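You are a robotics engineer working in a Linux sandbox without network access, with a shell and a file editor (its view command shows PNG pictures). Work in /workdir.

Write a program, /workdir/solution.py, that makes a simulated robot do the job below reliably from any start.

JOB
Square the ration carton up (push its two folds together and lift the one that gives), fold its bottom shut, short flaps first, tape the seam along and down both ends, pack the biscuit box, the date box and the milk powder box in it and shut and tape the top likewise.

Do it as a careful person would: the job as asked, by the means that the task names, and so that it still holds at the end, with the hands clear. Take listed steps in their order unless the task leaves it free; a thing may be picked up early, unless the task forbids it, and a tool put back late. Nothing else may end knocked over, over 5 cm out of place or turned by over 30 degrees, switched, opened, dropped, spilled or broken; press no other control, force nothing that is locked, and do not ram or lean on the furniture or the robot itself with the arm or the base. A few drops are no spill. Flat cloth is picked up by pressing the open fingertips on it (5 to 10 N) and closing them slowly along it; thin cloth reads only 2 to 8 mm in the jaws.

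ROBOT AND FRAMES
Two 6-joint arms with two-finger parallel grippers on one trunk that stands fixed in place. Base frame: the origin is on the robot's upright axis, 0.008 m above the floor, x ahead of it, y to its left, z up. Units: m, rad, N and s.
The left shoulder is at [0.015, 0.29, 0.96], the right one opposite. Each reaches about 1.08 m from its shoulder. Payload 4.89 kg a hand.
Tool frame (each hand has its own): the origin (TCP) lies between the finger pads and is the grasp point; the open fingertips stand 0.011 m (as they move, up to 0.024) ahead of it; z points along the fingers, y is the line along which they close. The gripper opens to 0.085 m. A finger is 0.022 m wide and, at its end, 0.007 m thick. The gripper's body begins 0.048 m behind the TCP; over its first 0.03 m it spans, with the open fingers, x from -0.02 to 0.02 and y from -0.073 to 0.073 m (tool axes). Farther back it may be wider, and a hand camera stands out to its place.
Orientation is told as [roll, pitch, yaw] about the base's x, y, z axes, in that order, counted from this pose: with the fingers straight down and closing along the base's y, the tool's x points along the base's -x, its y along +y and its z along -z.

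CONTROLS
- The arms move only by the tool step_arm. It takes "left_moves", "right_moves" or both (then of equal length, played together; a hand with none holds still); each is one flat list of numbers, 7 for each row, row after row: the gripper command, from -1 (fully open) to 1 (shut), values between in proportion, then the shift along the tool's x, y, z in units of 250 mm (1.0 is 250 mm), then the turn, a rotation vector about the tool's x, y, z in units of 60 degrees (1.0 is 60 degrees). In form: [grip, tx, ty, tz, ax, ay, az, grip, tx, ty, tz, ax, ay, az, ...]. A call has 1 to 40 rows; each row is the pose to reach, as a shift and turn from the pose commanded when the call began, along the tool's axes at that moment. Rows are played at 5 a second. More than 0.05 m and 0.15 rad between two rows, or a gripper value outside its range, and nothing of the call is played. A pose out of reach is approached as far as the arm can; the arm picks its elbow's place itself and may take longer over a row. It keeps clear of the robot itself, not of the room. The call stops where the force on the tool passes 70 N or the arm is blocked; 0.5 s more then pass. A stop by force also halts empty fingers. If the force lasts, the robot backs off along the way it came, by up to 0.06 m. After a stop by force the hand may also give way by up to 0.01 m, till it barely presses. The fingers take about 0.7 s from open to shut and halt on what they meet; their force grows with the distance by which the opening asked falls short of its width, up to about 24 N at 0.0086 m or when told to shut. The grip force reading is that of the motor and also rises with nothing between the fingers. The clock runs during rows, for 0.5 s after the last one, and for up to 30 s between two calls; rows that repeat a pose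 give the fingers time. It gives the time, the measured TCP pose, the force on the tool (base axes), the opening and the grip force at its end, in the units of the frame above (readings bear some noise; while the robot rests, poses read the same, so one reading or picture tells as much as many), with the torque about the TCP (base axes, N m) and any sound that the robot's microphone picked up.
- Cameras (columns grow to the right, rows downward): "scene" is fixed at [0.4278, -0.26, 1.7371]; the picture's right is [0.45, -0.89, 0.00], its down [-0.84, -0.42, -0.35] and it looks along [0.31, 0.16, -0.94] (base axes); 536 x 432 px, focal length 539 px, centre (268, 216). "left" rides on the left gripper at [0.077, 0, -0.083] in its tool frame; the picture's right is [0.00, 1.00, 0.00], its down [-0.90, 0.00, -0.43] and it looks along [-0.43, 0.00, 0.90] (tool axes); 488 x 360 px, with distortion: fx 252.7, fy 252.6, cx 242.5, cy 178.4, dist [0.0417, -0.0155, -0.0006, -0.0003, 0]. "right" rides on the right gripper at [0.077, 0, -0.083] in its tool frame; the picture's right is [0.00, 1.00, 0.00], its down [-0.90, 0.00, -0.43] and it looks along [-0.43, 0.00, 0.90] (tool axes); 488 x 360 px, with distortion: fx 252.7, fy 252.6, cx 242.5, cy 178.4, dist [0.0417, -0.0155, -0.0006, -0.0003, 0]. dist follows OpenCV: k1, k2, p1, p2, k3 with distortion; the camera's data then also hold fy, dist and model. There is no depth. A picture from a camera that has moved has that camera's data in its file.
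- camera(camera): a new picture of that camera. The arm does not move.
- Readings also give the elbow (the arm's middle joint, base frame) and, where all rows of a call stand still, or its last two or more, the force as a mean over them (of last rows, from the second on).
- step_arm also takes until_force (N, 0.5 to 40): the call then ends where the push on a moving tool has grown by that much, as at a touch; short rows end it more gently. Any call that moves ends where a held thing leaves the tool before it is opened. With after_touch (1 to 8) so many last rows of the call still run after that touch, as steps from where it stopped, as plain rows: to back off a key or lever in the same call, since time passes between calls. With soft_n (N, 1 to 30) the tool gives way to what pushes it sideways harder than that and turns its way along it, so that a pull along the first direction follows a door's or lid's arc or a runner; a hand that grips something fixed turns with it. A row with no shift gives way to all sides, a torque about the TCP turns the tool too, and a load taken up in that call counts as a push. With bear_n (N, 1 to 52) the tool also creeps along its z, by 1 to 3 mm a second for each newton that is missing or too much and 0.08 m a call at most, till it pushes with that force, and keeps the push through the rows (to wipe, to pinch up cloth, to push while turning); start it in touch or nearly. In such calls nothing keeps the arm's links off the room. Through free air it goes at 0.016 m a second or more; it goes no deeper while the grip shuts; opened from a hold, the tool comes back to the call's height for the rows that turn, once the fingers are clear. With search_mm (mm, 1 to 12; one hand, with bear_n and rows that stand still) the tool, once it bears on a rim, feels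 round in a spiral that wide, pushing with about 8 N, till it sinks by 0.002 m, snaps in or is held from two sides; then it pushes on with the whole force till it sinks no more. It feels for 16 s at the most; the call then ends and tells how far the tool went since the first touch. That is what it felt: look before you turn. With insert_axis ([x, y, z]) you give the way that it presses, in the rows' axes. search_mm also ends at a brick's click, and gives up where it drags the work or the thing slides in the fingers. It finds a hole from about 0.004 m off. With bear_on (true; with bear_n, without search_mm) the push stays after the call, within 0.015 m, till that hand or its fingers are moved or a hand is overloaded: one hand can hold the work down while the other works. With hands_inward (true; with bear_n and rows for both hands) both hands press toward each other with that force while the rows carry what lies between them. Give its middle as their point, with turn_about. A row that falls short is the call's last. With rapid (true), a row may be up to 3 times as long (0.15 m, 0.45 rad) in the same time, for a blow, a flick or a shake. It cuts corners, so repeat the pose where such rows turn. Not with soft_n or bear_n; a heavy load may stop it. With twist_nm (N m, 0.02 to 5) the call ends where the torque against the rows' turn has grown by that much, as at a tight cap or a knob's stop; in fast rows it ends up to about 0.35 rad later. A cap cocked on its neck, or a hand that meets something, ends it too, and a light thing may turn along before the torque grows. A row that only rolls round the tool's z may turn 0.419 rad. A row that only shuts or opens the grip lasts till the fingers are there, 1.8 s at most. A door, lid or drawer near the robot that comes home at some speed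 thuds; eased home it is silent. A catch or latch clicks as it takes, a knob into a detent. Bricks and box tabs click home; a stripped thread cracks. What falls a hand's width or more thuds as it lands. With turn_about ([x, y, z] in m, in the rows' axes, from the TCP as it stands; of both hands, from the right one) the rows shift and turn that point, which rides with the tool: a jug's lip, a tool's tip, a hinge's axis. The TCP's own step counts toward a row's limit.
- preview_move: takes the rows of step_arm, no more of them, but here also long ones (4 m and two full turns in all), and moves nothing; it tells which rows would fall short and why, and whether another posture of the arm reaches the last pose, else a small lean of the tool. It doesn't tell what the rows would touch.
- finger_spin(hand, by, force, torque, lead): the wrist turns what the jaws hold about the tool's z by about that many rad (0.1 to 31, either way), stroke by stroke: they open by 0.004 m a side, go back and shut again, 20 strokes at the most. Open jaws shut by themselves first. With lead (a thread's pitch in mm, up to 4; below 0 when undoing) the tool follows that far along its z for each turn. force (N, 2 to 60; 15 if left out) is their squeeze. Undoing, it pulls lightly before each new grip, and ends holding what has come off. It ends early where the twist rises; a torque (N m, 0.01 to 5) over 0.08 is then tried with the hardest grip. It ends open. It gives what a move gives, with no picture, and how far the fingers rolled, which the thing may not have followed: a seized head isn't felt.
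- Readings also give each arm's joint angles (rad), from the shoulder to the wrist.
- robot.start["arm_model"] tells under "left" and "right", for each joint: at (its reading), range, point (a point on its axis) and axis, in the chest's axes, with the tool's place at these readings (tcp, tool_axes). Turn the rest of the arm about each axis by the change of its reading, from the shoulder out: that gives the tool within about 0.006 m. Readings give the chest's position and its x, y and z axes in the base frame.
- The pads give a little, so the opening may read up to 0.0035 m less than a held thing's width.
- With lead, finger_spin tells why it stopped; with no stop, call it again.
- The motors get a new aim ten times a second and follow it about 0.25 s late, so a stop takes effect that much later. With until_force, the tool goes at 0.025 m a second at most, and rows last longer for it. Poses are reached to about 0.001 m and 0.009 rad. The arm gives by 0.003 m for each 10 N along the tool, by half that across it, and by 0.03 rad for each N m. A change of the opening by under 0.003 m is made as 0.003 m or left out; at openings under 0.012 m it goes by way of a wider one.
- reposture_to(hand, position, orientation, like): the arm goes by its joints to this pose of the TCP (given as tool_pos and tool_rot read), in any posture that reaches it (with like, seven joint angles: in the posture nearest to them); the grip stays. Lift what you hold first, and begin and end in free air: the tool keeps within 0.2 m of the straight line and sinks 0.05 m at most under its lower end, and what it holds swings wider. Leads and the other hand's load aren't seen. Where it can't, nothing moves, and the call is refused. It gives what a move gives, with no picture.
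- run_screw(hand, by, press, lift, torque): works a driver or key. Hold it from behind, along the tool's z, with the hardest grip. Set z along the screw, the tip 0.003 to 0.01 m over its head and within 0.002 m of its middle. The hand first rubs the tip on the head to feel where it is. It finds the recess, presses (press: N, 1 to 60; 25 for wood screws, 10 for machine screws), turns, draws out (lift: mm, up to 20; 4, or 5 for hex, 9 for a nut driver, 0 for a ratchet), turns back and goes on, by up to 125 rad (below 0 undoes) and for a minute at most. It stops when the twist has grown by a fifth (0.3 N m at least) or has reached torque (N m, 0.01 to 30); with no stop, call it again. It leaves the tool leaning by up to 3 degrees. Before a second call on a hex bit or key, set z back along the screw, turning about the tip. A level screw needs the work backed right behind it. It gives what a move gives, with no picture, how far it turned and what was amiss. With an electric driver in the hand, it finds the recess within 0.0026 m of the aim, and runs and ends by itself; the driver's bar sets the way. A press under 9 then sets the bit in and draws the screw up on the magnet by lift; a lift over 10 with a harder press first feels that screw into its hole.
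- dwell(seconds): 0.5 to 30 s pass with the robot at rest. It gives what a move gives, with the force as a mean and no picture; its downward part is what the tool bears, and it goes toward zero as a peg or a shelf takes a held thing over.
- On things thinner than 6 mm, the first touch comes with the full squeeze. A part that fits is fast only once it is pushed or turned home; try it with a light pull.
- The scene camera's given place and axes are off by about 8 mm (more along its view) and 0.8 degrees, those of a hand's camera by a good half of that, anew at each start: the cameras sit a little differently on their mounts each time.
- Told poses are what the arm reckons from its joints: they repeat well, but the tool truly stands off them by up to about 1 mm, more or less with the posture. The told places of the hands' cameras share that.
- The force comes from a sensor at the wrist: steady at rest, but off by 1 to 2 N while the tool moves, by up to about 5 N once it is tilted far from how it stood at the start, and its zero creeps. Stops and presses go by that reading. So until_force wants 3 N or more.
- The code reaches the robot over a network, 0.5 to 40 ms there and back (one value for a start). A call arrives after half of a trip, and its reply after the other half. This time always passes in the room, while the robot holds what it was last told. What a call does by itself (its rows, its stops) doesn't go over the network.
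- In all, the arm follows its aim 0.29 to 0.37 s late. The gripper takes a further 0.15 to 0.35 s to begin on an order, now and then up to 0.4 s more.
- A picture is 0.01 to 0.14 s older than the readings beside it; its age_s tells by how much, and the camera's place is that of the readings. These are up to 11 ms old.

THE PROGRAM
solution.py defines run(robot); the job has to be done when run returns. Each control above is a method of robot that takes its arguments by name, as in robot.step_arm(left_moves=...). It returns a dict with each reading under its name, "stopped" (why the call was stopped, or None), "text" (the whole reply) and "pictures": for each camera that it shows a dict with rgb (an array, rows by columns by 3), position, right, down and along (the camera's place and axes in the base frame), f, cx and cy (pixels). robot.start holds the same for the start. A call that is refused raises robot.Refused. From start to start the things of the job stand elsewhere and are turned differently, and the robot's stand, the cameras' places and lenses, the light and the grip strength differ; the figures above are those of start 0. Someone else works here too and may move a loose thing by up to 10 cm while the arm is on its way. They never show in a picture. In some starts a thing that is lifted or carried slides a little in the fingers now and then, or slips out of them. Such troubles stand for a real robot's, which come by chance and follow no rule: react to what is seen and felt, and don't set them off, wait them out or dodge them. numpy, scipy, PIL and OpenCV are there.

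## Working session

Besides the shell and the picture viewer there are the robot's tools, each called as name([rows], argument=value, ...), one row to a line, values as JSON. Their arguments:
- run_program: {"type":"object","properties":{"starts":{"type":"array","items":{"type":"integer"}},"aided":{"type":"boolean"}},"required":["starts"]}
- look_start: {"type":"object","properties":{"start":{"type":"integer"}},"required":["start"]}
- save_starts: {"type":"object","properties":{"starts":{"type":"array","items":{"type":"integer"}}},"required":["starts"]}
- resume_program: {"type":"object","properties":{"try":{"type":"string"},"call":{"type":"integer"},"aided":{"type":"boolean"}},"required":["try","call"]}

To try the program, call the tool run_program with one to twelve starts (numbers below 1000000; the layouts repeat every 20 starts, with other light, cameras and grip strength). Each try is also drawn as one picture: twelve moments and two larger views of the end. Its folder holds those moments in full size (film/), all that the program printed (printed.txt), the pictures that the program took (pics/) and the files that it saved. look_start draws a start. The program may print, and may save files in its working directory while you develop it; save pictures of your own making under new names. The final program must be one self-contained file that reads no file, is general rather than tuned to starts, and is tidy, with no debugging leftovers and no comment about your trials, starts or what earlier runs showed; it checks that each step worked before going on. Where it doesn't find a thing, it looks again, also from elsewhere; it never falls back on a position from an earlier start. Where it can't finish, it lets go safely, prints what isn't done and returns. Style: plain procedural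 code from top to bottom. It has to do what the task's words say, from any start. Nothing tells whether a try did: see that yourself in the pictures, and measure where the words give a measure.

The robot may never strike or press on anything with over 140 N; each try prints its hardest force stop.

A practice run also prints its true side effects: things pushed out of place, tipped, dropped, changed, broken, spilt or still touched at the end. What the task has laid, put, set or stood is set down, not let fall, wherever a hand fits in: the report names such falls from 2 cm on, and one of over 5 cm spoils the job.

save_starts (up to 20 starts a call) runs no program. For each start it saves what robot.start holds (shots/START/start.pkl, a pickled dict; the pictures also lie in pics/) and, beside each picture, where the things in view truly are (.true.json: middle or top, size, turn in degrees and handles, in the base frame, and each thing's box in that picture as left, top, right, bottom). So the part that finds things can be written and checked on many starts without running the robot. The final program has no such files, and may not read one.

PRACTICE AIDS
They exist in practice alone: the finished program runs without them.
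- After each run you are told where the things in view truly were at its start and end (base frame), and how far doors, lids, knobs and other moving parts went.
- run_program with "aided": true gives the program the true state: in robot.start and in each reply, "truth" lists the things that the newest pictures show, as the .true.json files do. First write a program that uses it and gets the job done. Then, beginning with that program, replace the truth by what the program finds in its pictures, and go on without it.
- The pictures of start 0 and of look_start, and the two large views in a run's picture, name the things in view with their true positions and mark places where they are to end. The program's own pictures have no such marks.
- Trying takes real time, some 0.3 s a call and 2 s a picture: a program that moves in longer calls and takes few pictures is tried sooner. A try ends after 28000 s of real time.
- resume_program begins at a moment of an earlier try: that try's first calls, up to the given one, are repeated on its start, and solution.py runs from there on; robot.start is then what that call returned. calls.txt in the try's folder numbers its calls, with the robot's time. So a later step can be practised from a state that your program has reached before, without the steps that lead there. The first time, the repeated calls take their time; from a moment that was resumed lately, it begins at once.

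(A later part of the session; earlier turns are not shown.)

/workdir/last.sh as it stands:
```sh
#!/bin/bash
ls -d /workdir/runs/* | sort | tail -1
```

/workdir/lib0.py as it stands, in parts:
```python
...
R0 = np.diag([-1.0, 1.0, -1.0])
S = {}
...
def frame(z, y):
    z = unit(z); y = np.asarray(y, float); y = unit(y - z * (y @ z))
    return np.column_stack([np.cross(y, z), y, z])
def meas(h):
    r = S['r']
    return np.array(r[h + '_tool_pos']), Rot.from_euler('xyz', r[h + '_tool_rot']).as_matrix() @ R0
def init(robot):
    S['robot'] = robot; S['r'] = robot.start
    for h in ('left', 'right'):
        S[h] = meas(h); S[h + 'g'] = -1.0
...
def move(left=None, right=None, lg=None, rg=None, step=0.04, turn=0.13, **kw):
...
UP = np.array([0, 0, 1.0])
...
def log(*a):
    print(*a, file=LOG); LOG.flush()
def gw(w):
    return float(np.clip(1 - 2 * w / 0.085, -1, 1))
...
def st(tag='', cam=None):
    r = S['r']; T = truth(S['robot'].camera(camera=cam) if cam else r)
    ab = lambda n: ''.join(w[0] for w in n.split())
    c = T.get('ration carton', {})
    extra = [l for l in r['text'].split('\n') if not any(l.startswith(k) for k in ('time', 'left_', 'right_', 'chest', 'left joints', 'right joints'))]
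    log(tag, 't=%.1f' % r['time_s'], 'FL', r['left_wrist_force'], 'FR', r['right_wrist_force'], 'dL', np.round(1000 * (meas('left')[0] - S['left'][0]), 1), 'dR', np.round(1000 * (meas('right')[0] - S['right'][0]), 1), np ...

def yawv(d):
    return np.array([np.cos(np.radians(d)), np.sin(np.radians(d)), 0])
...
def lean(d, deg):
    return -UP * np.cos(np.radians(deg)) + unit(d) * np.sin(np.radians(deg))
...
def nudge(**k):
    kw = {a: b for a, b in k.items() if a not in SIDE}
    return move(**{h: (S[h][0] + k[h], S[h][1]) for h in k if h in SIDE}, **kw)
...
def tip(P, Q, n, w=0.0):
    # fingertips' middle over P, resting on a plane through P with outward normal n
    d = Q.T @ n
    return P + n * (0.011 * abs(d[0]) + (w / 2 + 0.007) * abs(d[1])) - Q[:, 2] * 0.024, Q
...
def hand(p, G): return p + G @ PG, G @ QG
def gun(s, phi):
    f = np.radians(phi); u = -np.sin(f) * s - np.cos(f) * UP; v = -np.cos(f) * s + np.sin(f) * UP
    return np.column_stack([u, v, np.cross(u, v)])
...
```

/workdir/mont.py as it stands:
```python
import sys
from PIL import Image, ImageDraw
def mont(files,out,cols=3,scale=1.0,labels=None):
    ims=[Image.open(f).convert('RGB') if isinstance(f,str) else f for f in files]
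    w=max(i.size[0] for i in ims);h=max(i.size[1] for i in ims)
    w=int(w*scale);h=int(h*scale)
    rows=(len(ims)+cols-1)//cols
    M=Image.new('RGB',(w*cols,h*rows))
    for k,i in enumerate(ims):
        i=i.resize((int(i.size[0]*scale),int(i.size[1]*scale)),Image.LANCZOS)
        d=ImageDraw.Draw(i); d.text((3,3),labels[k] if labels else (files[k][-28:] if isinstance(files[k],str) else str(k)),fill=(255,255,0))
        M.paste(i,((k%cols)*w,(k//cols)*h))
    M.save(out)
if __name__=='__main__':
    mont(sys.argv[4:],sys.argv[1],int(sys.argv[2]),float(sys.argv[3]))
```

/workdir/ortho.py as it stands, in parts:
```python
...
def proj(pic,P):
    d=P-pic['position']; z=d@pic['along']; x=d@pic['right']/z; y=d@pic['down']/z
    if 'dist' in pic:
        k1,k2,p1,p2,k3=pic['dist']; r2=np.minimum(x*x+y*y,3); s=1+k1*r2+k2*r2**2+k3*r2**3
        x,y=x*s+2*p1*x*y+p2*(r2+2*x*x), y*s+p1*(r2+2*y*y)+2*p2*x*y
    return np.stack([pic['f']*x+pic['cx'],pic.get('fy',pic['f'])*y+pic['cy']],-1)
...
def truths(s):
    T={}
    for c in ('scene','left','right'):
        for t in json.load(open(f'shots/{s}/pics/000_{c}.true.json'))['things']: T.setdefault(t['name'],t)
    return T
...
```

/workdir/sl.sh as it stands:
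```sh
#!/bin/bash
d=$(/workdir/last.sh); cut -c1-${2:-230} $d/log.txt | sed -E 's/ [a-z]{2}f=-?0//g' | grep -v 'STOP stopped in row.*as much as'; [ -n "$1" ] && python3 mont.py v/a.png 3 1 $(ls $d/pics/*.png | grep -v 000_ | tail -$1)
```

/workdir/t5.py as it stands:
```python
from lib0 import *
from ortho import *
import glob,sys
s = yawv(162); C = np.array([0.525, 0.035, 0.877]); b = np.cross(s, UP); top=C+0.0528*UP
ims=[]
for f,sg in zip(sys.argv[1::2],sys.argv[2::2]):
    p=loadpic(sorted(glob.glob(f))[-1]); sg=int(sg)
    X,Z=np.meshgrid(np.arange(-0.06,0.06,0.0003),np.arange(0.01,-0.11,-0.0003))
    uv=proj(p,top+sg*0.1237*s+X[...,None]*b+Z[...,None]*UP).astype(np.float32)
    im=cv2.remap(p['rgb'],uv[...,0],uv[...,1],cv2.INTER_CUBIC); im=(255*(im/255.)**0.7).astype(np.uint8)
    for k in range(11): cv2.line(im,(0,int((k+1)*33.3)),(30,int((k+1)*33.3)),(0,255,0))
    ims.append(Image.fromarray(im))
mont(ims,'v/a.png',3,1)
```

resume_program(try="031_start16", call=182, aided=true)

```text
start 16: the program ran to its end; ended at 403 s after 5 calls; force stops 0; side effects: ration gun is still touched; picture: runs/035_start16/film.png
truly, at the start (base frame, m): ration carton middle [0.419, -0.167, 0.742], turned -85.0 degrees; biscuit box middle [0.298, 0.154, 0.758], turned -78.0 degrees; ration carton inside top [0.375, -0.171, 0.829], turned -85.0 degrees; date box middle [0.413, 0.021, 0.756], turned 152.0 degrees; milk powder box middle [0.532, 0.141, 0.76], turned -12.0 degrees; ration carton back top flap middle [0.529, -0.327, 0.752], turned to 0.0 degrees (shut 90.0, open 0.0); ration carton back wall middle [0.435, -0.336, 0.752], turned to 178.0 degrees (shut 90.0, open 0.0); red tape gun middle [0.49, -0.603, 0.769], turned 15.0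 degrees; ration carton back bottom flap middle [0.342, -0.345, 0.752], turned to 0.0 degrees (shut 90.0, open 0.0); ration carton front top flap middle [0.512, -0.158, 0.742], turned to 0.0 degrees (shut 90.0, open 0.0); leaflet middle [0.819, -0.214, 0.873], turned -85.0 degrees; ration carton left top flap middle [0.505, -0.124, 0.749], turned to 0.0 degrees (shut 90.0, open 0.0); ration carton left wall middle [0.416, -0.132, 0.749], turned to 2.0 degrees (shut 90.0, open 0.0); ration carton front bottom flap middle [0.326, -0.176, 0.742], turned to 0.0 degrees (shut 90.0, open 0.0); ration carton left bottom flap middle [0.326, -0.141, 0.749], turned to 0.0 degrees (shut 90.0, open 0.0)
truly, at the end (base frame, m): ration carton middle [0.498, -0.049, 0.877], turned -18.0 degrees; biscuit box middle [0.65, 0.35, 0.758], turned 0.0 degrees; ration carton inside top [0.524, 0.033, 0.922], turned -18.0 degrees; date box middle [0.8, 0.2, 0.756], turned 180.0 degrees; milk powder box middle [0.799, 0.33, 0.76], turned 0.0 degrees; red tape gun middle [0.482, -0.267, 1.251], turned 135.0 degrees; ration carton left wall middle [0.409, 0.07, 0.877], turned to 89.3 degrees (shut 90.0, open 0.0); ration carton left bottom flap middle [0.45, 0.057, 0.924], turned to 89.7 degrees (shut 90.0, open 0.0); ration carton left top flap middle [0.409, 0.07, 0.787], turned to 0.2 degrees (shut 90.0, open 0.0); ration carton front bottom flap middle [0.511, -0.008, 0.928], turned to 89.7 degrees (shut 90.0, open 0.0); ration carton back bottom flap middle [0.539, 0.074, 0.928], turned to 89.7 degrees (shut 90.0, open 0.0); ration carton back wall middle [0.552, 0.116, 0.877], turned to 90.7 degrees (shut 90.0, open 0.0); ration carton front top flap middle [0.497, -0.05, 0.783],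 turned to -0.4 degrees (shut 90.0, open 0.0); ration carton back top flap middle [0.551, 0.115, 0.783], turned to 1.5 degrees (shut 90.0, open 0.0); ration carton right bottom flap middle [0.6, 0.01, 0.924], turned to 89.7 degrees (shut 90.0, open 0.0); ration carton right wall middle [0.641, -0.004, 0.877], turned to 89.3 degrees (shut 90.0, open 0.0)
truly, parts that move: ration carton back top flap turns from 90 (shut) to 0 (open) degrees: 0 at the start, 0 to 1.5 on the way, 1.5 at the end; ration carton back wall turns from 90 (shut) to 0 (open) degrees: 178 at the start, 90.7 to 178 on the way, 90.7 at the end; ration carton back bottom flap turns from 90 (shut) to 0 (open) degrees: 0 at the start, 0 to 89.7 on the way, 89.7 at the end; ration carton front top flap turns from 90 (shut) to 0 (open) degrees: 0 at the start, -0.4 to 0 on the way, -0.4 at the end; ration carton left top flap turns from 90 (shut) to 0 (open) degrees: 0 at the start, 0 to 0.2 on the way, 0.2 at the end; ration carton left wall turns from 90 (shut) to 0 (open) degrees: 2 at the start, 2 to 89.3 on the way, 89.3 at the end; ration carton front bottom flap turns from 90 (shut) to 0 (open) degrees: 0 at the start, 0 to 89.7 on the way, 89.7 at the end; ration carton left bottom flap turns from 90 (shut) to 0 (open) degrees: 0 at the start, 0 to 89.7 on the way, 89.7 at the end
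```

```bash
cd /workdir; python3 t5.py 'runs/034*/pics/244_left.png' -1 'runs/034*/pics/248_left.png' 1 'runs/035*/pics/*_left.png' 1
```

```text
(no output)
```

View /workdir/v/a.png

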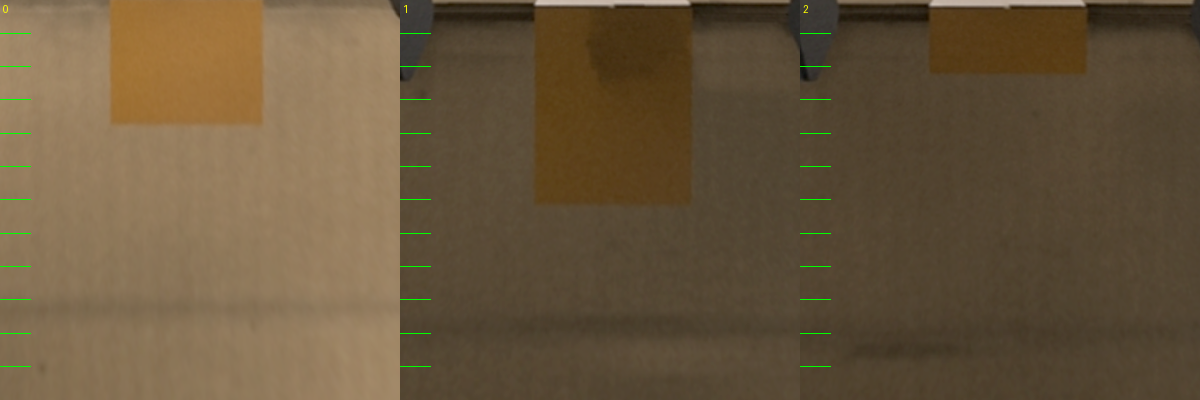

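```bash
cd /workdir; cat > e14.py <<'EOF'
def run(robot):
    init(robot)
    s = yawv(162); C = np.array([0.525, 0.033, 0.877]); b = np.cross(s, UP)
    S['leftg'] = gw(0.05); S['rightg'] = 1
    top = C + 0.0528 * UP
    def G(x, z, phi): return hand(top + x * s + z * UP, gun(s, phi))
    QL = frame(lean(-b, 40), s); P = top + 0.06 * b + 0.0 * s
    move(left=tip(P + 0.01 * UP, QL, UP)); move(left=tip(P - 0.012 * UP, QL, UP), step=0.005); st('hold')
    def F():
        r = robot.dwell(seconds=1); return np.array(r['right_wrist_force']), np.array(r['right_ft_torque'])
    def rep(tag, F0):
        t = S['r']['text']; f, m = F(); f = f - F0[0]; m = m - F0[1]
        p, Q = meas('right'); o = p - Q @ QG.T @ PG; m = m + np.cross(p - o, f)
        log(tag, 'Fs %.1f Fz %.1f Mb %.3f' % (f @ s, f[2], m @ b), 'at %.4f %.4f' % ((o - top) @ s, (o - top)[2]), [l for l in t.split('\n') if 'heard' in l])
    for phi in (50, 58, 65, 72):
        move(right=G(0.16, -0.01, phi)); move(right=G(0.145, -0.01, phi)); F0 = F()
        move(right=G(0.126, -0.01, phi), step=0.003); rep('press %d' % phi, F0)
        move(right=G(0.126, -0.03, phi), step=0.003); rep('  30', F0)
        move(right=G(0.126, -0.05, phi), step=0.003); rep('  50', F0)
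        move(right=G(0.126, -0.07, phi), step=0.003); rep('  70', F0)
        move(right=G(0.16, -0.05, phi), step=0.01); rep('  off', F0)
    move(right=G(0.16, 0.06, 50)); move(right=G(-0.11, 0.04, 10)); F0 = F()
    for z in (0.016, 0.014, 0.013, 0.012, 0.011, 0.010, 0.009, 0.008, 0.006):
        move(right=G(-0.11, z, 10), step=0.004); rep('top %.3f' % z, F0)
        move(right=G(-0.07, z, 10), step=0.004); rep('  -70', F0)
        move(right=G(-0.07, 0.025, 10)); move(right=G(-0.11, 0.025, 10))
    move(right=G(0.01, 0.025, 10)); move(right=G(0.01, 0.007, 10), step=0.004); rep('back', F0); move(right=G(-0.07, 0.007, 10), step=0.004); rep('back', F0)
    move(right=G(0, 0.13, 0)); nudge(right=-0.3 * b + 0.05 * UP); st('end', 'scene')
EOF
cat lib0.py e14.py > solution.py
```

```text
(no output)
```

resume_program(try="031_start16", call=182, aided=true)

```text
start 16: the program ran to its end; ended at 585 s after 119 calls; force stops 0; side effects: ration carton back bottom is still touched; ration gun is still touched; picture: runs/036_start16/film.png
truly, at the start (base frame, m): ration carton middle [0.419, -0.167, 0.742], turned -85.0 degrees; biscuit box middle [0.298, 0.154, 0.758], turned -78.0 degrees; ration carton inside top [0.375, -0.171, 0.829], turned -85.0 degrees; date box middle [0.413, 0.021, 0.756], turned 152.0 degrees; milk powder box middle [0.532, 0.141, 0.76], turned -12.0 degrees; ration carton back top flap middle [0.529, -0.327, 0.752], turned to 0.0 degrees (shut 90.0, open 0.0); ration carton back wall middle [0.435, -0.336, 0.752], turned to 178.0 degrees (shut 90.0, open 0.0); red tape gun middle [0.49, -0.603, 0.769], turned 15.0 degrees; ration carton back bottom flap middle [0.342, -0.345, 0.752], turned to 0.0 degrees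 (shut 90.0, open 0.0); ration carton front top flap middle [0.512, -0.158, 0.742], turned to 0.0 degrees (shut 90.0, open 0.0); leaflet middle [0.819, -0.214, 0.873], turned -85.0 degrees; ration carton left top flap middle [0.505, -0.124, 0.749], turned to 0.0 degrees (shut 90.0, open 0.0); ration carton left wall middle [0.416, -0.132, 0.749], turned to 2.0 degrees (shut 90.0, open 0.0); ration carton front bottom flap middle [0.326, -0.176, 0.742], turned to 0.0 degrees (shut 90.0, open 0.0); ration carton left bottom flap middle [0.326, -0.141, 0.749], turned to 0.0 degrees (shut 90.0, open 0.0)
truly, at the end (base frame, m): ration carton middle [0.502, -0.049, 0.877], turned -17.0 degrees; biscuit box middle [0.65, 0.35, 0.758], turned 0.0 degrees; ration carton inside top [0.527, 0.034, 0.922], turned -17.0 degrees; date box middle [0.8, 0.2, 0.756], turned 180.0 degrees; milk powder box middle [0.799, 0.33, 0.76], turned 0.0 degrees; ration carton back bottom flap middle [0.541, 0.075, 0.928], turned to 89.9 degrees (shut 90.0, open 0.0); ration carton back wall middle [0.554, 0.116, 0.877], turned to 90.4 degrees (shut 90.0, open 0.0); red tape gun middle [0.481, -0.267, 1.253], turned -117.0 degrees; ration carton left bottom flap middle [0.453, 0.057, 0.924], turned to 89.7 degrees (shut 90.0, open 0.0); ration carton right bottom flap middle [0.603, 0.011, 0.924], turned to 89.7 degrees (shut 90.0, open 0.0); ration carton front bottom flap middle [0.514, -0.008, 0.928], turned to 89.5 degrees (shut 90.0, open 0.0); ration carton left wall middle [0.411, 0.07, 0.877], turned to 89.6 degrees (shut 90.0, open 0.0); ration carton right wall middle [0.644, -0.002, 0.877], turned to 89.6 degrees (shut 90.0, open 0.0); ration carton back top flap middle [0.553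, 0.115, 0.783], turned to 2.2 degrees (shut 90.0, open 0.0); ration carton left top flap middle [0.411, 0.07, 0.787], turned to 0.2 degrees (shut 90.0, open 0.0); ration carton front top flap middle [0.501, -0.049, 0.783], turned to -0.3 degrees (shut 90.0, open 0.0)
truly, parts that move: ration carton back top flap turns from 90 (shut) to 0 (open) degrees: 0 at the start, 0 to 2.2 on the way, 2.2 at the end; ration carton back wall turns from 90 (shut) to 0 (open) degrees: 178 at the start, 90.4 to 178 on the way, 90.4 at the end; ration carton back bottom flap turns from 90 (shut) to 0 (open) degrees: 0 at the start, 0 to 89.9 on the way, 89.9 at the end; ration carton front top flap turns from 90 (shut) to 0 (open) degrees: 0 at the start, -0.4 to 0 on the way, -0.3 at the end; ration carton left top flap turns from 90 (shut) to 0 (open) degrees: 0 at the start, 0 to 0.2 on the way, 0.2 at the end; ration carton left wall turns from 90 (shut) to 0 (open) degrees: 2 at the start, 2 to 89.6 on the way, 89.6 at the end; ration carton front bottom flap turns from 90 (shut) to 0 (open) degrees: 0 at the start, 0 to 89.7 on the way, 89.5 at the end; ration carton left bottom flap turns from 90 (shut) to 0 (open) degrees: 0 at the start, 0 to 89.7 on the way, 89.7 at the end
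```

```bash
cd /workdir; ./sl.sh 1 130
```

```text
hold t=396.8 FL [-4.8, 1.0, 25.4] FR [0.2, -0.5, -3.8] dL [ 0.5 -0.2  8.2] dR [-0.5 -0.1  0.1] [ 0. -0. -0.] bbf=90 btf=2 bw=91 fb
press 50 Fs 7.3 Fz 2.3 Mb -0.051 at 0.1348 -0.0133 ['heard: rip']
  30 Fs 6.4 Fz 2.4 Mb 0.133 at 0.1346 -0.0337 ['heard: rip']
  50 Fs 6.7 Fz 2.2 Mb 0.026 at 0.1346 -0.0528 ['heard: rip']
  70 Fs 6.4 Fz 2.5 Mb 0.102 at 0.1342 -0.0732 []
  off Fs -0.9 Fz -1.0 Mb -0.002 at 0.1616 -0.0513 []
press 58 Fs 8.8 Fz 3.1 Mb -0.073 at 0.1335 -0.0124 ['heard: rip']
  30 Fs 8.1 Fz 2.4 Mb -0.014 at 0.1334 -0.0338 ['heard: rip']
  50 Fs 6.9 Fz 2.5 Mb 0.095 at 0.1331 -0.0525 ['heard: rip']
  70 Fs 7.8 Fz 2.5 Mb 0.001 at 0.1331 -0.0731 []
  off Fs -0.2 Fz -0.3 Mb -0.034 at 0.1611 -0.0509 []
press 65 Fs 8.8 Fz 2.5 Mb -0.105 at 0.1322 -0.0122 ['heard: rip']
  30 Fs 9.6 Fz 3.7 Mb -0.013 at 0.1320 -0.0317 ['heard: rip']
  50 Fs 8.4 Fz 3.0 Mb 0.072 at 0.1320 -0.0518 ['heard: rip']
  70 Fs 8.6 Fz 2.3 Mb -0.122 at 0.1321 -0.0725 []
  off Fs -0.2 Fz 0.1 Mb 0.079 at 0.1614 -0.0507 []
STOP None ["right hand out of reach, approached as far as the arm can: row 1 (row 1: the arm would meet the robot's body; short by
press 72 Fs 9.2 Fz 0.7 Mb -0.022 at 0.1317 -0.0137 ['heard: rip']
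  30 Fs 7.0 Fz 0.7 Mb 0.239 at 0.1314 -0.0337 ['heard: rip']
  50 Fs 7.9 Fz 1.5 Mb 0.250 at 0.1309 -0.0520 ['heard: rip']
  70 Fs 7.7 Fz 1.4 Mb 0.206 at 0.1311 -0.0733 []
STOP None ["right hand out of reach, approached as far as the arm can: row 4 (row 4: the arm would meet the robot's body; short by
  off Fs -0.6 Fz -0.3 Mb -0.029 at 0.1548 -0.0529 []
top 0.016 Fs 0.1 Fz 0.5 Mb -0.010 at -0.1110 0.0170 []
  -70 Fs -0.6 Fz -0.2 Mb 0.173 at -0.0712 0.0178 []
top 0.014 Fs -0.1 Fz -0.3 Mb 0.016 at -0.1109 0.0151 []
  -70 Fs -0.2 Fz 0.0 Mb 0.053 at -0.0715 0.0149 []
top 0.013 Fs 0.1 Fz -0.1 Mb -0.033 at -0.1111 0.0143 []
  -70 Fs 0.0 Fz 0.0 Mb -0.003 at -0.0709 0.0139 []
top 0.012 Fs 0.3 Fz 0.4 Mb -0.098 at -0.1103 0.0133 []
  -70 Fs -0.3 Fz 0.2 Mb 0.096 at -0.0711 0.0130 []
top 0.011 Fs 0.3 Fz 0.6 Mb -0.085 at -0.1108 0.0122 []
  -70 Fs -0.7 Fz 0.1 Mb 0.201 at -0.0706 0.0118 []
top 0.010 Fs -0.2 Fz 0.5 Mb 0.073 at -0.1113 0.0115 []
  -70 Fs 0.1 Fz 0.8 Mb -0.052 at -0.0713 0.0109 ['heard: rip']
top 0.009 Fs -0.2 Fz 3.6 Mb 0.007 at -0.1110 0.0109 []
  -70 Fs -0.4 Fz 3.0 Mb 0.024 at -0.0717 0.0108 ['heard: rip']
top 0.008 Fs 0.3 Fz 6.8 Mb -0.136 at -0.1108 0.0109 ['heard: rip']
  -70 Fs -0.5 Fz 7.5 Mb -0.097 at -0.0718 0.0109 ['heard: rip, rip']
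top 0.006 Fs -0.2 Fz 7.7 Mb 0.061 at -0.1115 0.0110 ['heard: rip']
  -70 Fs -0.7 Fz 8.5 Mb -0.082 at -0.0732 0.0108 ['heard: rip, rip']
back Fs 0.1 Fz 7.4 Mb -0.086 at 0.0087 0.0108 ['heard: snap, rip']
back Fs 1.3 Fz 8.2 Mb -0.105 at -0.0696 0.0107 ['heard: rip, rip, rip']
end t=585.0 FL [-2.2, 2.2, 22.7] FR [0.5, -0.5, -3.7] dL [-0.1  0.2 -0.1] dR [0.5 1.4 0.3] [ 0.  -0.2  0.2] bbf=90 btf=2 bw=90 fbf
```

View /workdir/v/a.png

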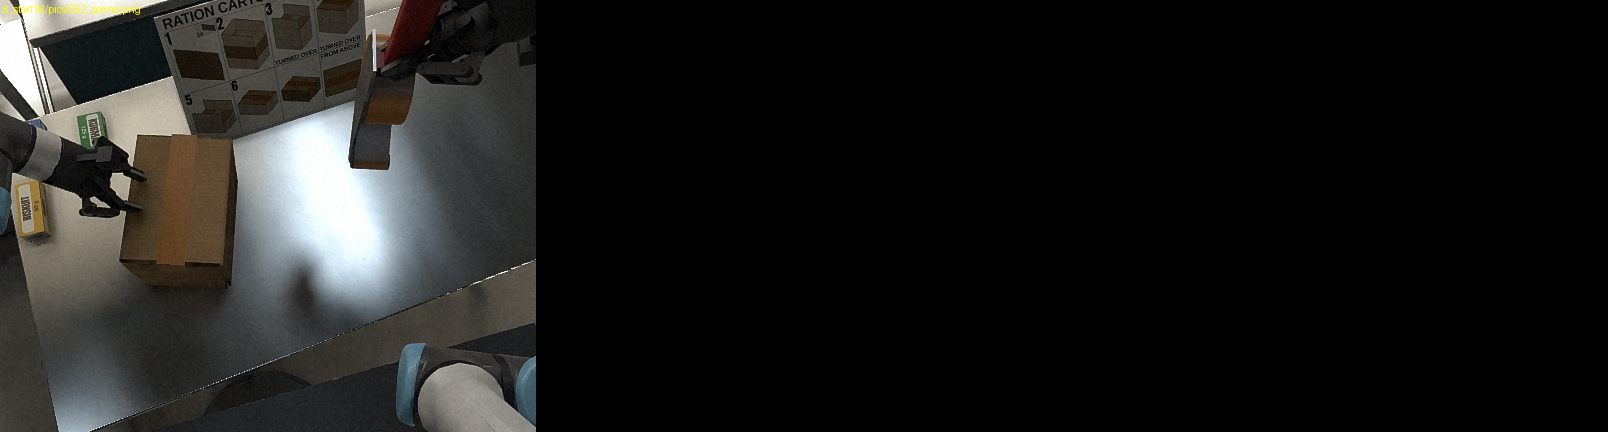

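```bash
cd /workdir; python3 t2.py >/dev/null 2>&1; cat t2.py | head -30; ls v
```

```text
import numpy as np, cv2, pickle
from ortho import *
ims=[]
for s in range(20):
    T=truths(s); st=pickle.load(open(f'shots/{s}/start.pkl','rb')); pic=st['pictures']['scene']
    z=T['biscuit box']['foot_top_z'][0]
    res=0.0045
    X,Y=np.meshgrid(np.arange(1.3,0.1,-res),np.arange(0.65,-0.85,-res),indexing='ij')
    uv=proj(pic,np.stack([X,Y,np.full_like(X,z)],-1).reshape(-1,3)).reshape(*X.shape,2).astype(np.float32)
    im=cv2.remap(np.ascontiguousarray(pic['rgb'][...,::-1]),uv[...,0],uv[...,1],cv2.INTER_LINEAR)
    im=(255*(im/255.)**0.7).astype(np.uint8)
    px=lambda x,y:(int((0.65-y)/res),int((1.3-x)/res))
    cv2.drawMarker(im,px(0.53,0.03),(0,255,0),markerSize=10)
    cv2.putText(im,str(s),(5,20),0,0.7,(0,255,255),2); ims.append(im)
cv2.imwrite('v/a.png',np.vstack([np.hstack(ims[i:i+5]) for i in range(0,20,5)]))
a.png
b.png
```

View /workdir/v/a.png

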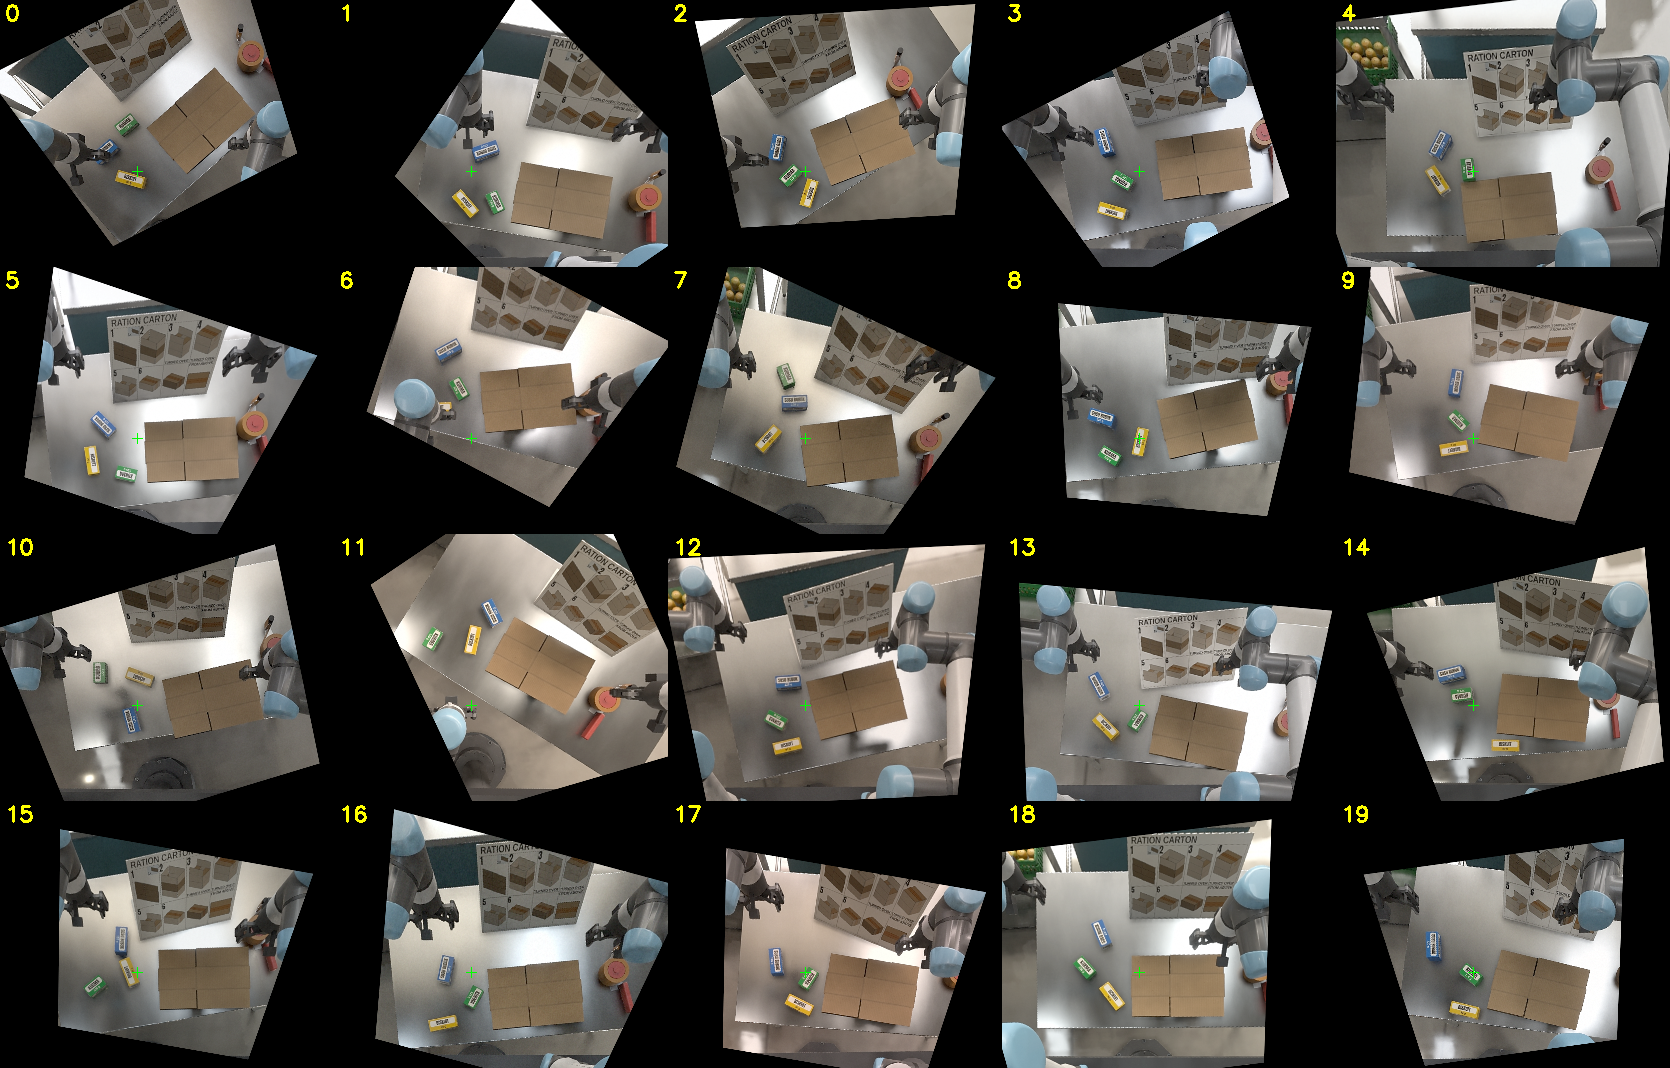

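```bash
cd /workdir; cat > t6.py <<'EOF'
from ortho import *
for s in range(20):
    T=truths(s); st=pickle.load(open(f'shots/{s}/start.pkl','rb'))
    o=[]
    for n in ('ration carton','biscuit box','date box','milk powder box','red tape gun','leaflet'):
        t=T.get(n); o.append('%5.2f %5.2f %4.0f'%(*t['centre'][:2],t['yaw']) if t else ' '*16)
    print('%2d'%s,' | '.join(o),'| L %.2f %.2f R %.2f %.2f'%(*st['left_tool_pos'][:2],*st['right_tool_pos'][:2]))
EOF
python3 t6.py
```

```text
 0  0.70 -0.19  -49 |  0.49  0.05 -106 |  0.73  0.07  -52 |  0.61  0.16  -49 |                  |                  | L 0.55 0.11 R 0.58 -0.42
 1  0.43 -0.28 -101 |  0.40  0.05 -140 |  0.40 -0.08 -157 |  0.62 -0.04  108 |  0.37 -0.72   -1 |  0.80 -0.44 -101 | L 0.56 0.02 R 0.56 -0.50
 2  0.66 -0.14  -69 |  0.46  0.02  163 |  0.53  0.10  -44 |  0.65  0.16  170 |  0.92 -0.40   30 |                  | L 0.54 0.16 R 0.65 -0.36
 3  0.53 -0.18  -82 |  0.33  0.14   74 |  0.47  0.10   60 |  0.63  0.18 -163 |  0.64 -0.54   13 |  0.85 -0.13  -77 | L 0.53 0.17 R 0.67 -0.31
 4                  |  0.47  0.19   33 |  0.52  0.05 -174 |  0.62  0.17  -28 |  0.47 -0.53   16 |  0.78 -0.19  -86 | L 0.61 0.29 R 0.61 -0.26
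 5  0.48 -0.12  -88 |  0.43  0.24 -172 |  0.38  0.09   76 |  0.59  0.19   45 |  0.55 -0.48   16 |  0.81 -0.06  -85 | L 0.63 0.29 R 0.65 -0.27
 6  0.71 -0.14  -84 |  0.66  0.18  -88 |  0.75  0.08 -150 |  0.92  0.13  -61 |  0.66 -0.50    9 |                  | L 0.59 0.16 R 0.62 -0.29
 7                  |  0.53  0.20  -42 |  0.80  0.13 -159 |  0.68  0.09  -87 |  0.49 -0.47   -8 |  0.81 -0.23 -112 | L 0.65 0.30 R 0.64 -0.29
 8  0.58 -0.19  -78 |  0.50  0.03  -14 |  0.44  0.17 -122 |  0.61  0.20 -108 |  0.72 -0.60    6 |  0.86 -0.30  -86 | L 0.60 0.19 R 0.62 -0.42
 9                  |  0.49  0.11   99 |  0.61  0.09   45 |  0.77  0.10  170 |  0.81 -0.52    2 |  0.98 -0.18  -86 | L 0.73 0.28 R 0.72 -0.30
10                  |  0.66  0.04   70 |  0.68  0.22    1 |  0.47  0.07   15 |  0.76 -0.58   39 |                  | L 0.67 0.23 R 0.60 -0.40
11                  |  0.82  0.04  -12 |  0.82  0.22  150 |  0.94 -0.04   27 |  0.53 -0.51  -35 |  0.95 -0.45 -124 | L 0.55 0.11 R 0.61 -0.41
12                  |  0.34  0.08  -77 |  0.46  0.13   62 |  0.63  0.08  -85 |                  |  0.85 -0.15  -73 | L 0.69 0.26 R 0.60 -0.32
13  0.42 -0.16 -102 |  0.43  0.17 -135 |  0.46  0.03  146 |  0.61  0.20   28 |  0.41 -0.66   21 |  0.72 -0.19  -85 | L 0.57 0.21 R 0.54 -0.33
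14  0.51 -0.21  -95 |  0.33 -0.13  -91 |  0.56  0.07   98 |  0.65  0.11  -75 |  0.52 -0.59    7 |  0.84 -0.32  -98 | L 0.55 0.12 R 0.56 -0.44
15  0.51 -0.18  -88 |  0.53  0.07   23 |  0.46  0.22  -50 |  0.67  0.10  178 |  0.69 -0.51   16 |  0.82 -0.16  -76 | L 0.63 0.18 R 0.54 -0.35
16  0.42 -0.17  -85 |  0.30  0.15  -78 |  0.41  0.02  152 |  0.53  0.14  -12 |  0.49 -0.60   15 |  0.82 -0.21  -85 | L 0.55 0.12 R 0.54 -0.42
17  0.46 -0.17 -100 |  0.37  0.06 -117 |  0.49  0.02  146 |  0.57  0.16 -175 |  0.47 -0.66   19 |  0.78 -0.24 -113 | L 0.65 0.14 R 0.51 -0.35
18                  |  0.43  0.16 -143 |  0.55  0.28 -138 |  0.69  0.20   22 |  0.51 -0.48   10 |  0.87 -0.13  -90 | L 0.69 0.40 R 0.53 -0.17
19  0.48 -0.18 -104 |  0.37  0.06 -104 |  0.53  0.03 -130 |  0.65  0.20 -179 |  0.49 -0.69   26 |  0.83 -0.33 -105 | L 0.65 0.20 R 0.61 -0.36
```

```bash
cd /workdir; cat > t7.py <<'EOF'
from ortho import *
from lib0 import yawv, UP
ims=[]
for s in (5,16,18,9):
    T=truths(s); st=pickle.load(open(f'shots/{s}/start.pkl','rb')); t=T['leaflet']
    ex=yawv(t['yaw']); ey=np.cross(UP,ex); c=np.array(t['centre']); c[2]=t['foot_top_z'][0]; f=c-0.0965*ey
    for cam in ('scene','right'):
        pic=st['pictures'][cam]; im=(255*(pic['rgb']/255.)**0.7).astype(np.uint8).copy()
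        for dep,col in ((0.1,(255,0,0)),(0.14,(0,255,0)),(0.19,(0,0,255))):
            P=np.array([f-0.21*ex,f+0.21*ex,f+0.21*ex+dep*ey+0.265*UP,f-0.21*ex+dep*ey+0.265*UP])
            if ((P-pic['position'])@pic['along']).min()>0.02: cv2.polylines(im,[proj(pic,P).astype(np.int32)],True,col)
        ims.append(Image.fromarray(im))
mont(ims,'v/a.png',4,0.8)
for s in range(20):
    p=pickle.load(open(f'shots/{s}/start.pkl','rb'))['pictures']['scene']; print(np.round(p['position'],2),end='')
EOF
python3 t7.py
```

```text
[ 0.43 -0.26  1.74][ 0.2  -0.    1.73][ 0.42 -0.15  1.7 ][ 0.23 -0.24  1.74][ 0.15 -0.11  1.81][0.19 0.12 1.72][0.5  0.06 1.71][0.25 0.16 1.69][ 0.28 -0.1   1.78][0.45 0.04 1.74][ 0.39 -0.16  1.75][0.64 0.08 1.77][ 0.09 -0.09  2.07][ 0.04 -0.04  2.08][ 0.3  -0.3   1.75][ 0.2  -0.04  1.75][ 0.16 -0.04  1.75][ 0.19 -0.06  1.72][0.25 0.06 1.78][ 0.16 -0.18  1.73]
```

View /workdir/v/a.png

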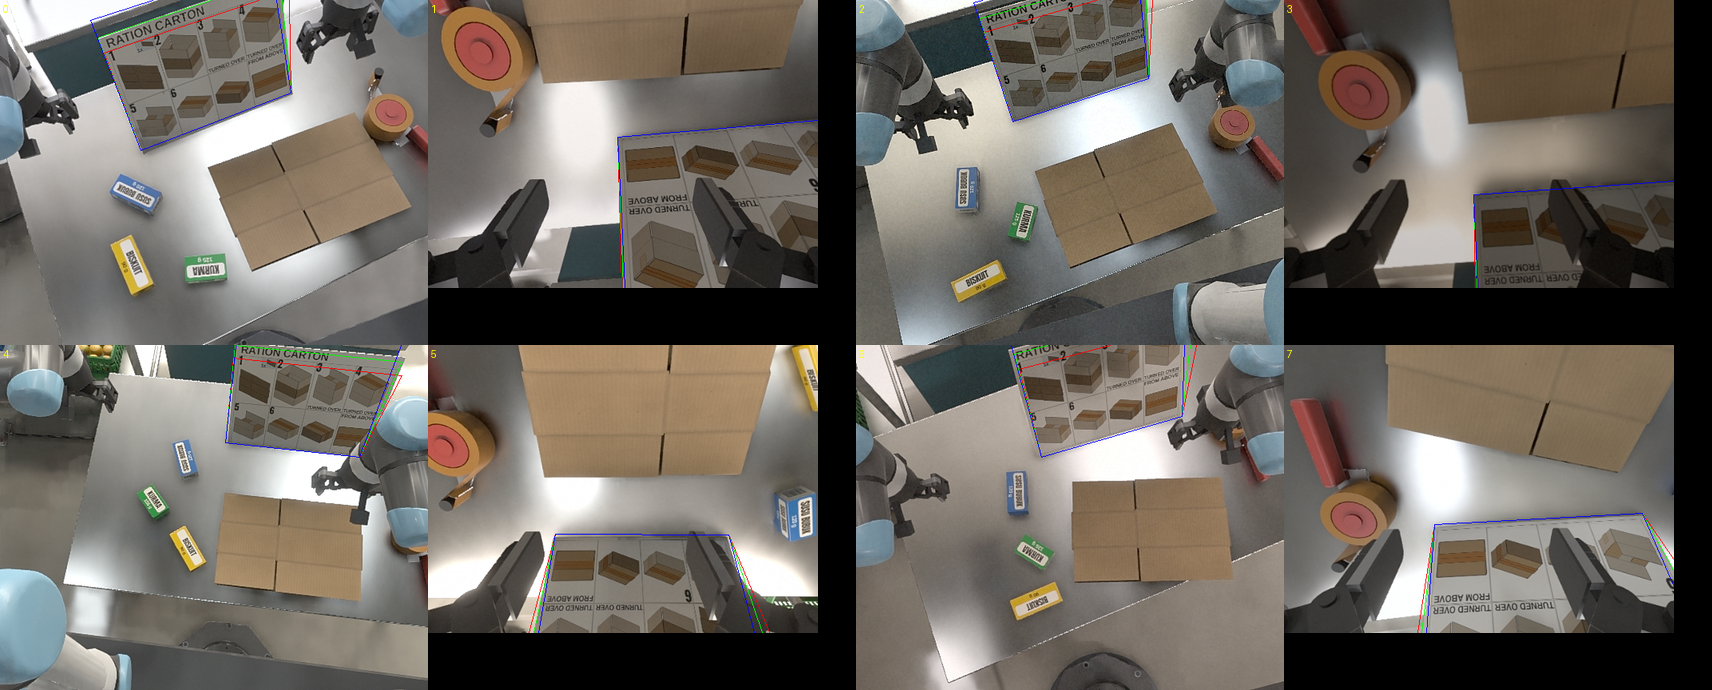

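```bash
cd /workdir; cat > t8.py <<'EOF'
from ortho import *
from lib0 import Rot,R0
ims=[]
for s in (0,5,9,12,18,3):
    st=pickle.load(open(f'shots/{s}/start.pkl','rb'))
    for cam in ('left',):
        pic=st['pictures'][cam]; p=np.array(st[cam+'_tool_pos']); Q=Rot.from_euler('xyz',st[cam+'_tool_rot']).as_matrix()@R0
        im=cv2.resize((255*(pic['rgb']/255.)**0.7).astype(np.uint8),None,fx=2,fy=2,interpolation=cv2.INTER_CUBIC)
        for sg in (-1,1):
            P=np.array([[x,sg*y,z] for x in(-.011,.011) for y in(.0425,.0495) for z in(.011,-.0265)])
            uv=proj(pic,p+P@Q.T); cv2.polylines(im,[cv2.convexHull((uv*2).astype(np.int32))],True,(0,255,0))
        ims.append(Image.fromarray(im[360:720,80:900]))
print({k:v for k,v in pic.items() if k!='rgb'})
mont(ims,'v/a.png',2,1)
EOF
python3 t8.py
```

```text
{'position': array([0.4578, 0.1684, 1.0858]), 'right': array([ 0.0026,  1.    , -0.0004]), 'down': array([ 0.9028, -0.0021,  0.43  ]), 'along': array([ 0.43  , -0.0016, -0.9028]), 'f': 252.7, 'cx': 242.5, 'cy': 178.4, 'fy': 252.6, 'dist': array([ 0.0417, -0.0155, -0.0006, -0.0003,  0.    ]), 'model': 'radial', 'age_s': 0.043}
```

View /workdir/v/a.png

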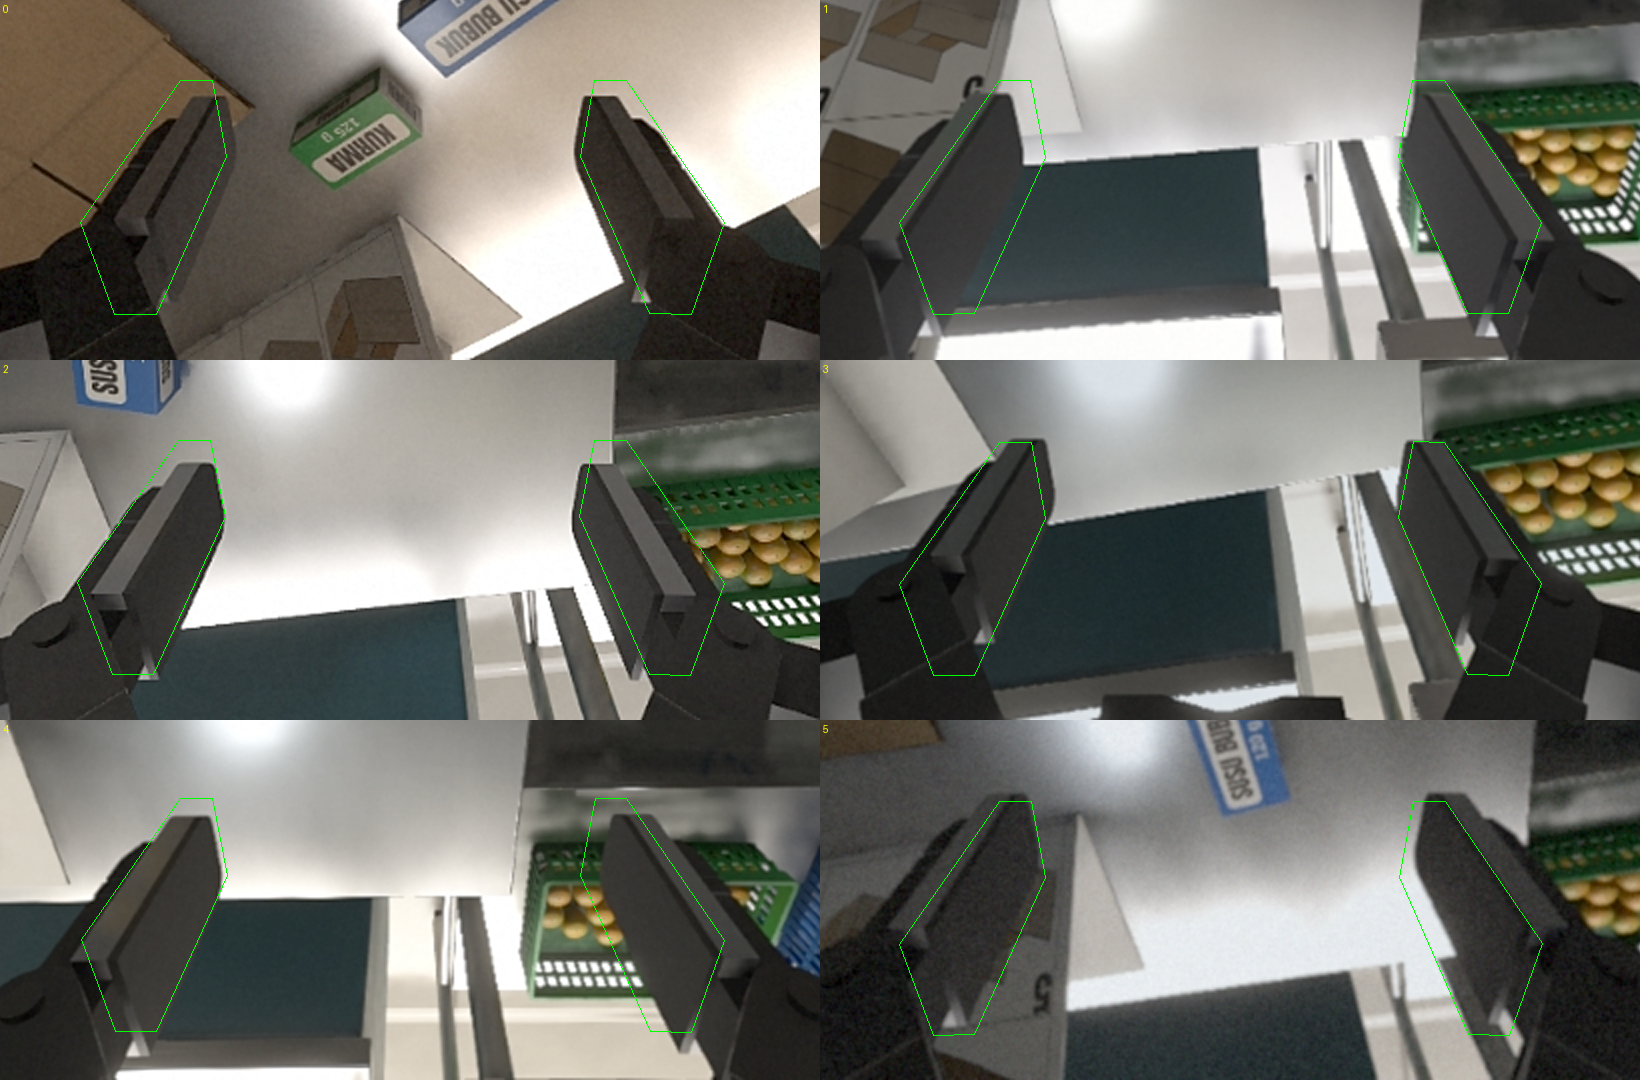

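```bash
cd /workdir; cat > t9.py <<'EOF'
from ortho import *
from lib0 import Rot,R0,yawv,UP
import matplotlib; matplotlib.use('Agg'); import matplotlib.pyplot as plt
D={}
fig,ax=plt.subplots(1,2,figsize=(15,7))
for s in range(20):
    T=truths(s); st=pickle.load(open(f'shots/{s}/start.pkl','rb')); z=T['biscuit box']['foot_top_z'][0]
    for cam in ('scene','left','right'):
        pic=st['pictures'][cam]; L=np.log(cv2.GaussianBlur(pic['rgb'].astype(np.float32),(0,0),1.0)+8)
        ch=np.stack([L[...,0]-L[...,1],L[...,1]-L[...,2]],-1)
        ok=(pic['rgb'].max(2)<245)&(pic['rgb'].max(2)>50)
        n=np.zeros(2)
        for r in (0.2,0.12,0.08): n=np.median(ch[ok&(np.linalg.norm(ch-n,axis=2)<r)],0)
        ch=ch-n; D.setdefault('neutral',[]).append(n[None])
        def add(name,c,yaw,a,b):
            rng=np.random.default_rng(0); P=np.array(c)+rng.uniform(-a,a,(25,1))*yawv(yaw)+rng.uniform(-b,b,(25,1))*yawv(yaw+90)
            uv=proj(pic,P).round().astype(int); k=(uv>=0).all(1)&(uv<ch.shape[1::-1]).all(1)
            D.setdefault(name,[]).append(ch[uv[k,1],uv[k,0]])
        for nm in ('biscuit box','date box','milk powder box'):
            t=T[nm]; add(nm,t['centre']+0.018*UP,t['yaw'],t['size'][0]/2,0.025)
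        if 'ration carton' in T: t=T['ration carton']; add('carton',t['centre']+0.08*yawv(t['yaw']),t['yaw'],0.17,0.1)
        if 'red tape gun' in T:
            t=T['red tape gun']; u=yawv(t['yaw']); v=yawv(t['yaw']+90); o=t['centre']+0.1415*u-0.0505*v
            add('hub',o-0.1065*u+0.0595*v+0.025*UP,t['yaw'],0.015,0.015); add('handle',o-0.23*u+0.033*v+0.015*UP,t['yaw'],0.04,0.003); add('roll',o-0.1065*u+0.108*v+0.025*UP,t['yaw'],0.005,0.003)
        if 'leaflet' in T: t=T['leaflet']; add('leaflet',t['centre']-0.06*yawv(t['yaw']+90)-0.083*UP,t['yaw'],0.2,0.003)
for nm,c in {'neutral':'k','biscuit box':'gold','date box':'g','milk powder box':'b','leaflet':'gray','carton':'saddlebrown','hub':'m','handle':'r','roll':'orange'}.items():
    a=np.vstack(D[nm])
    for x in ax: x.plot(a[:,0],a[:,1],'.',ms=2,color=c)
ax[1].set_xlim(-.15,.6); ax[1].set_ylim(-.15,.7); ax[0].grid(); ax[1].grid(); plt.tight_layout(); plt.savefig('v/a.png',dpi=80)
EOF
python3 t9.py
```

```text
Traceback (most recent call last):
  File "/workdir/t9.py", line 3, in <module>
    import matplotlib; matplotlib.use('Agg'); import matplotlib.pyplot as plt
    ^^^^^^^^^^^^^^^^^
ModuleNotFoundError: No module named 'matplotlib'
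```

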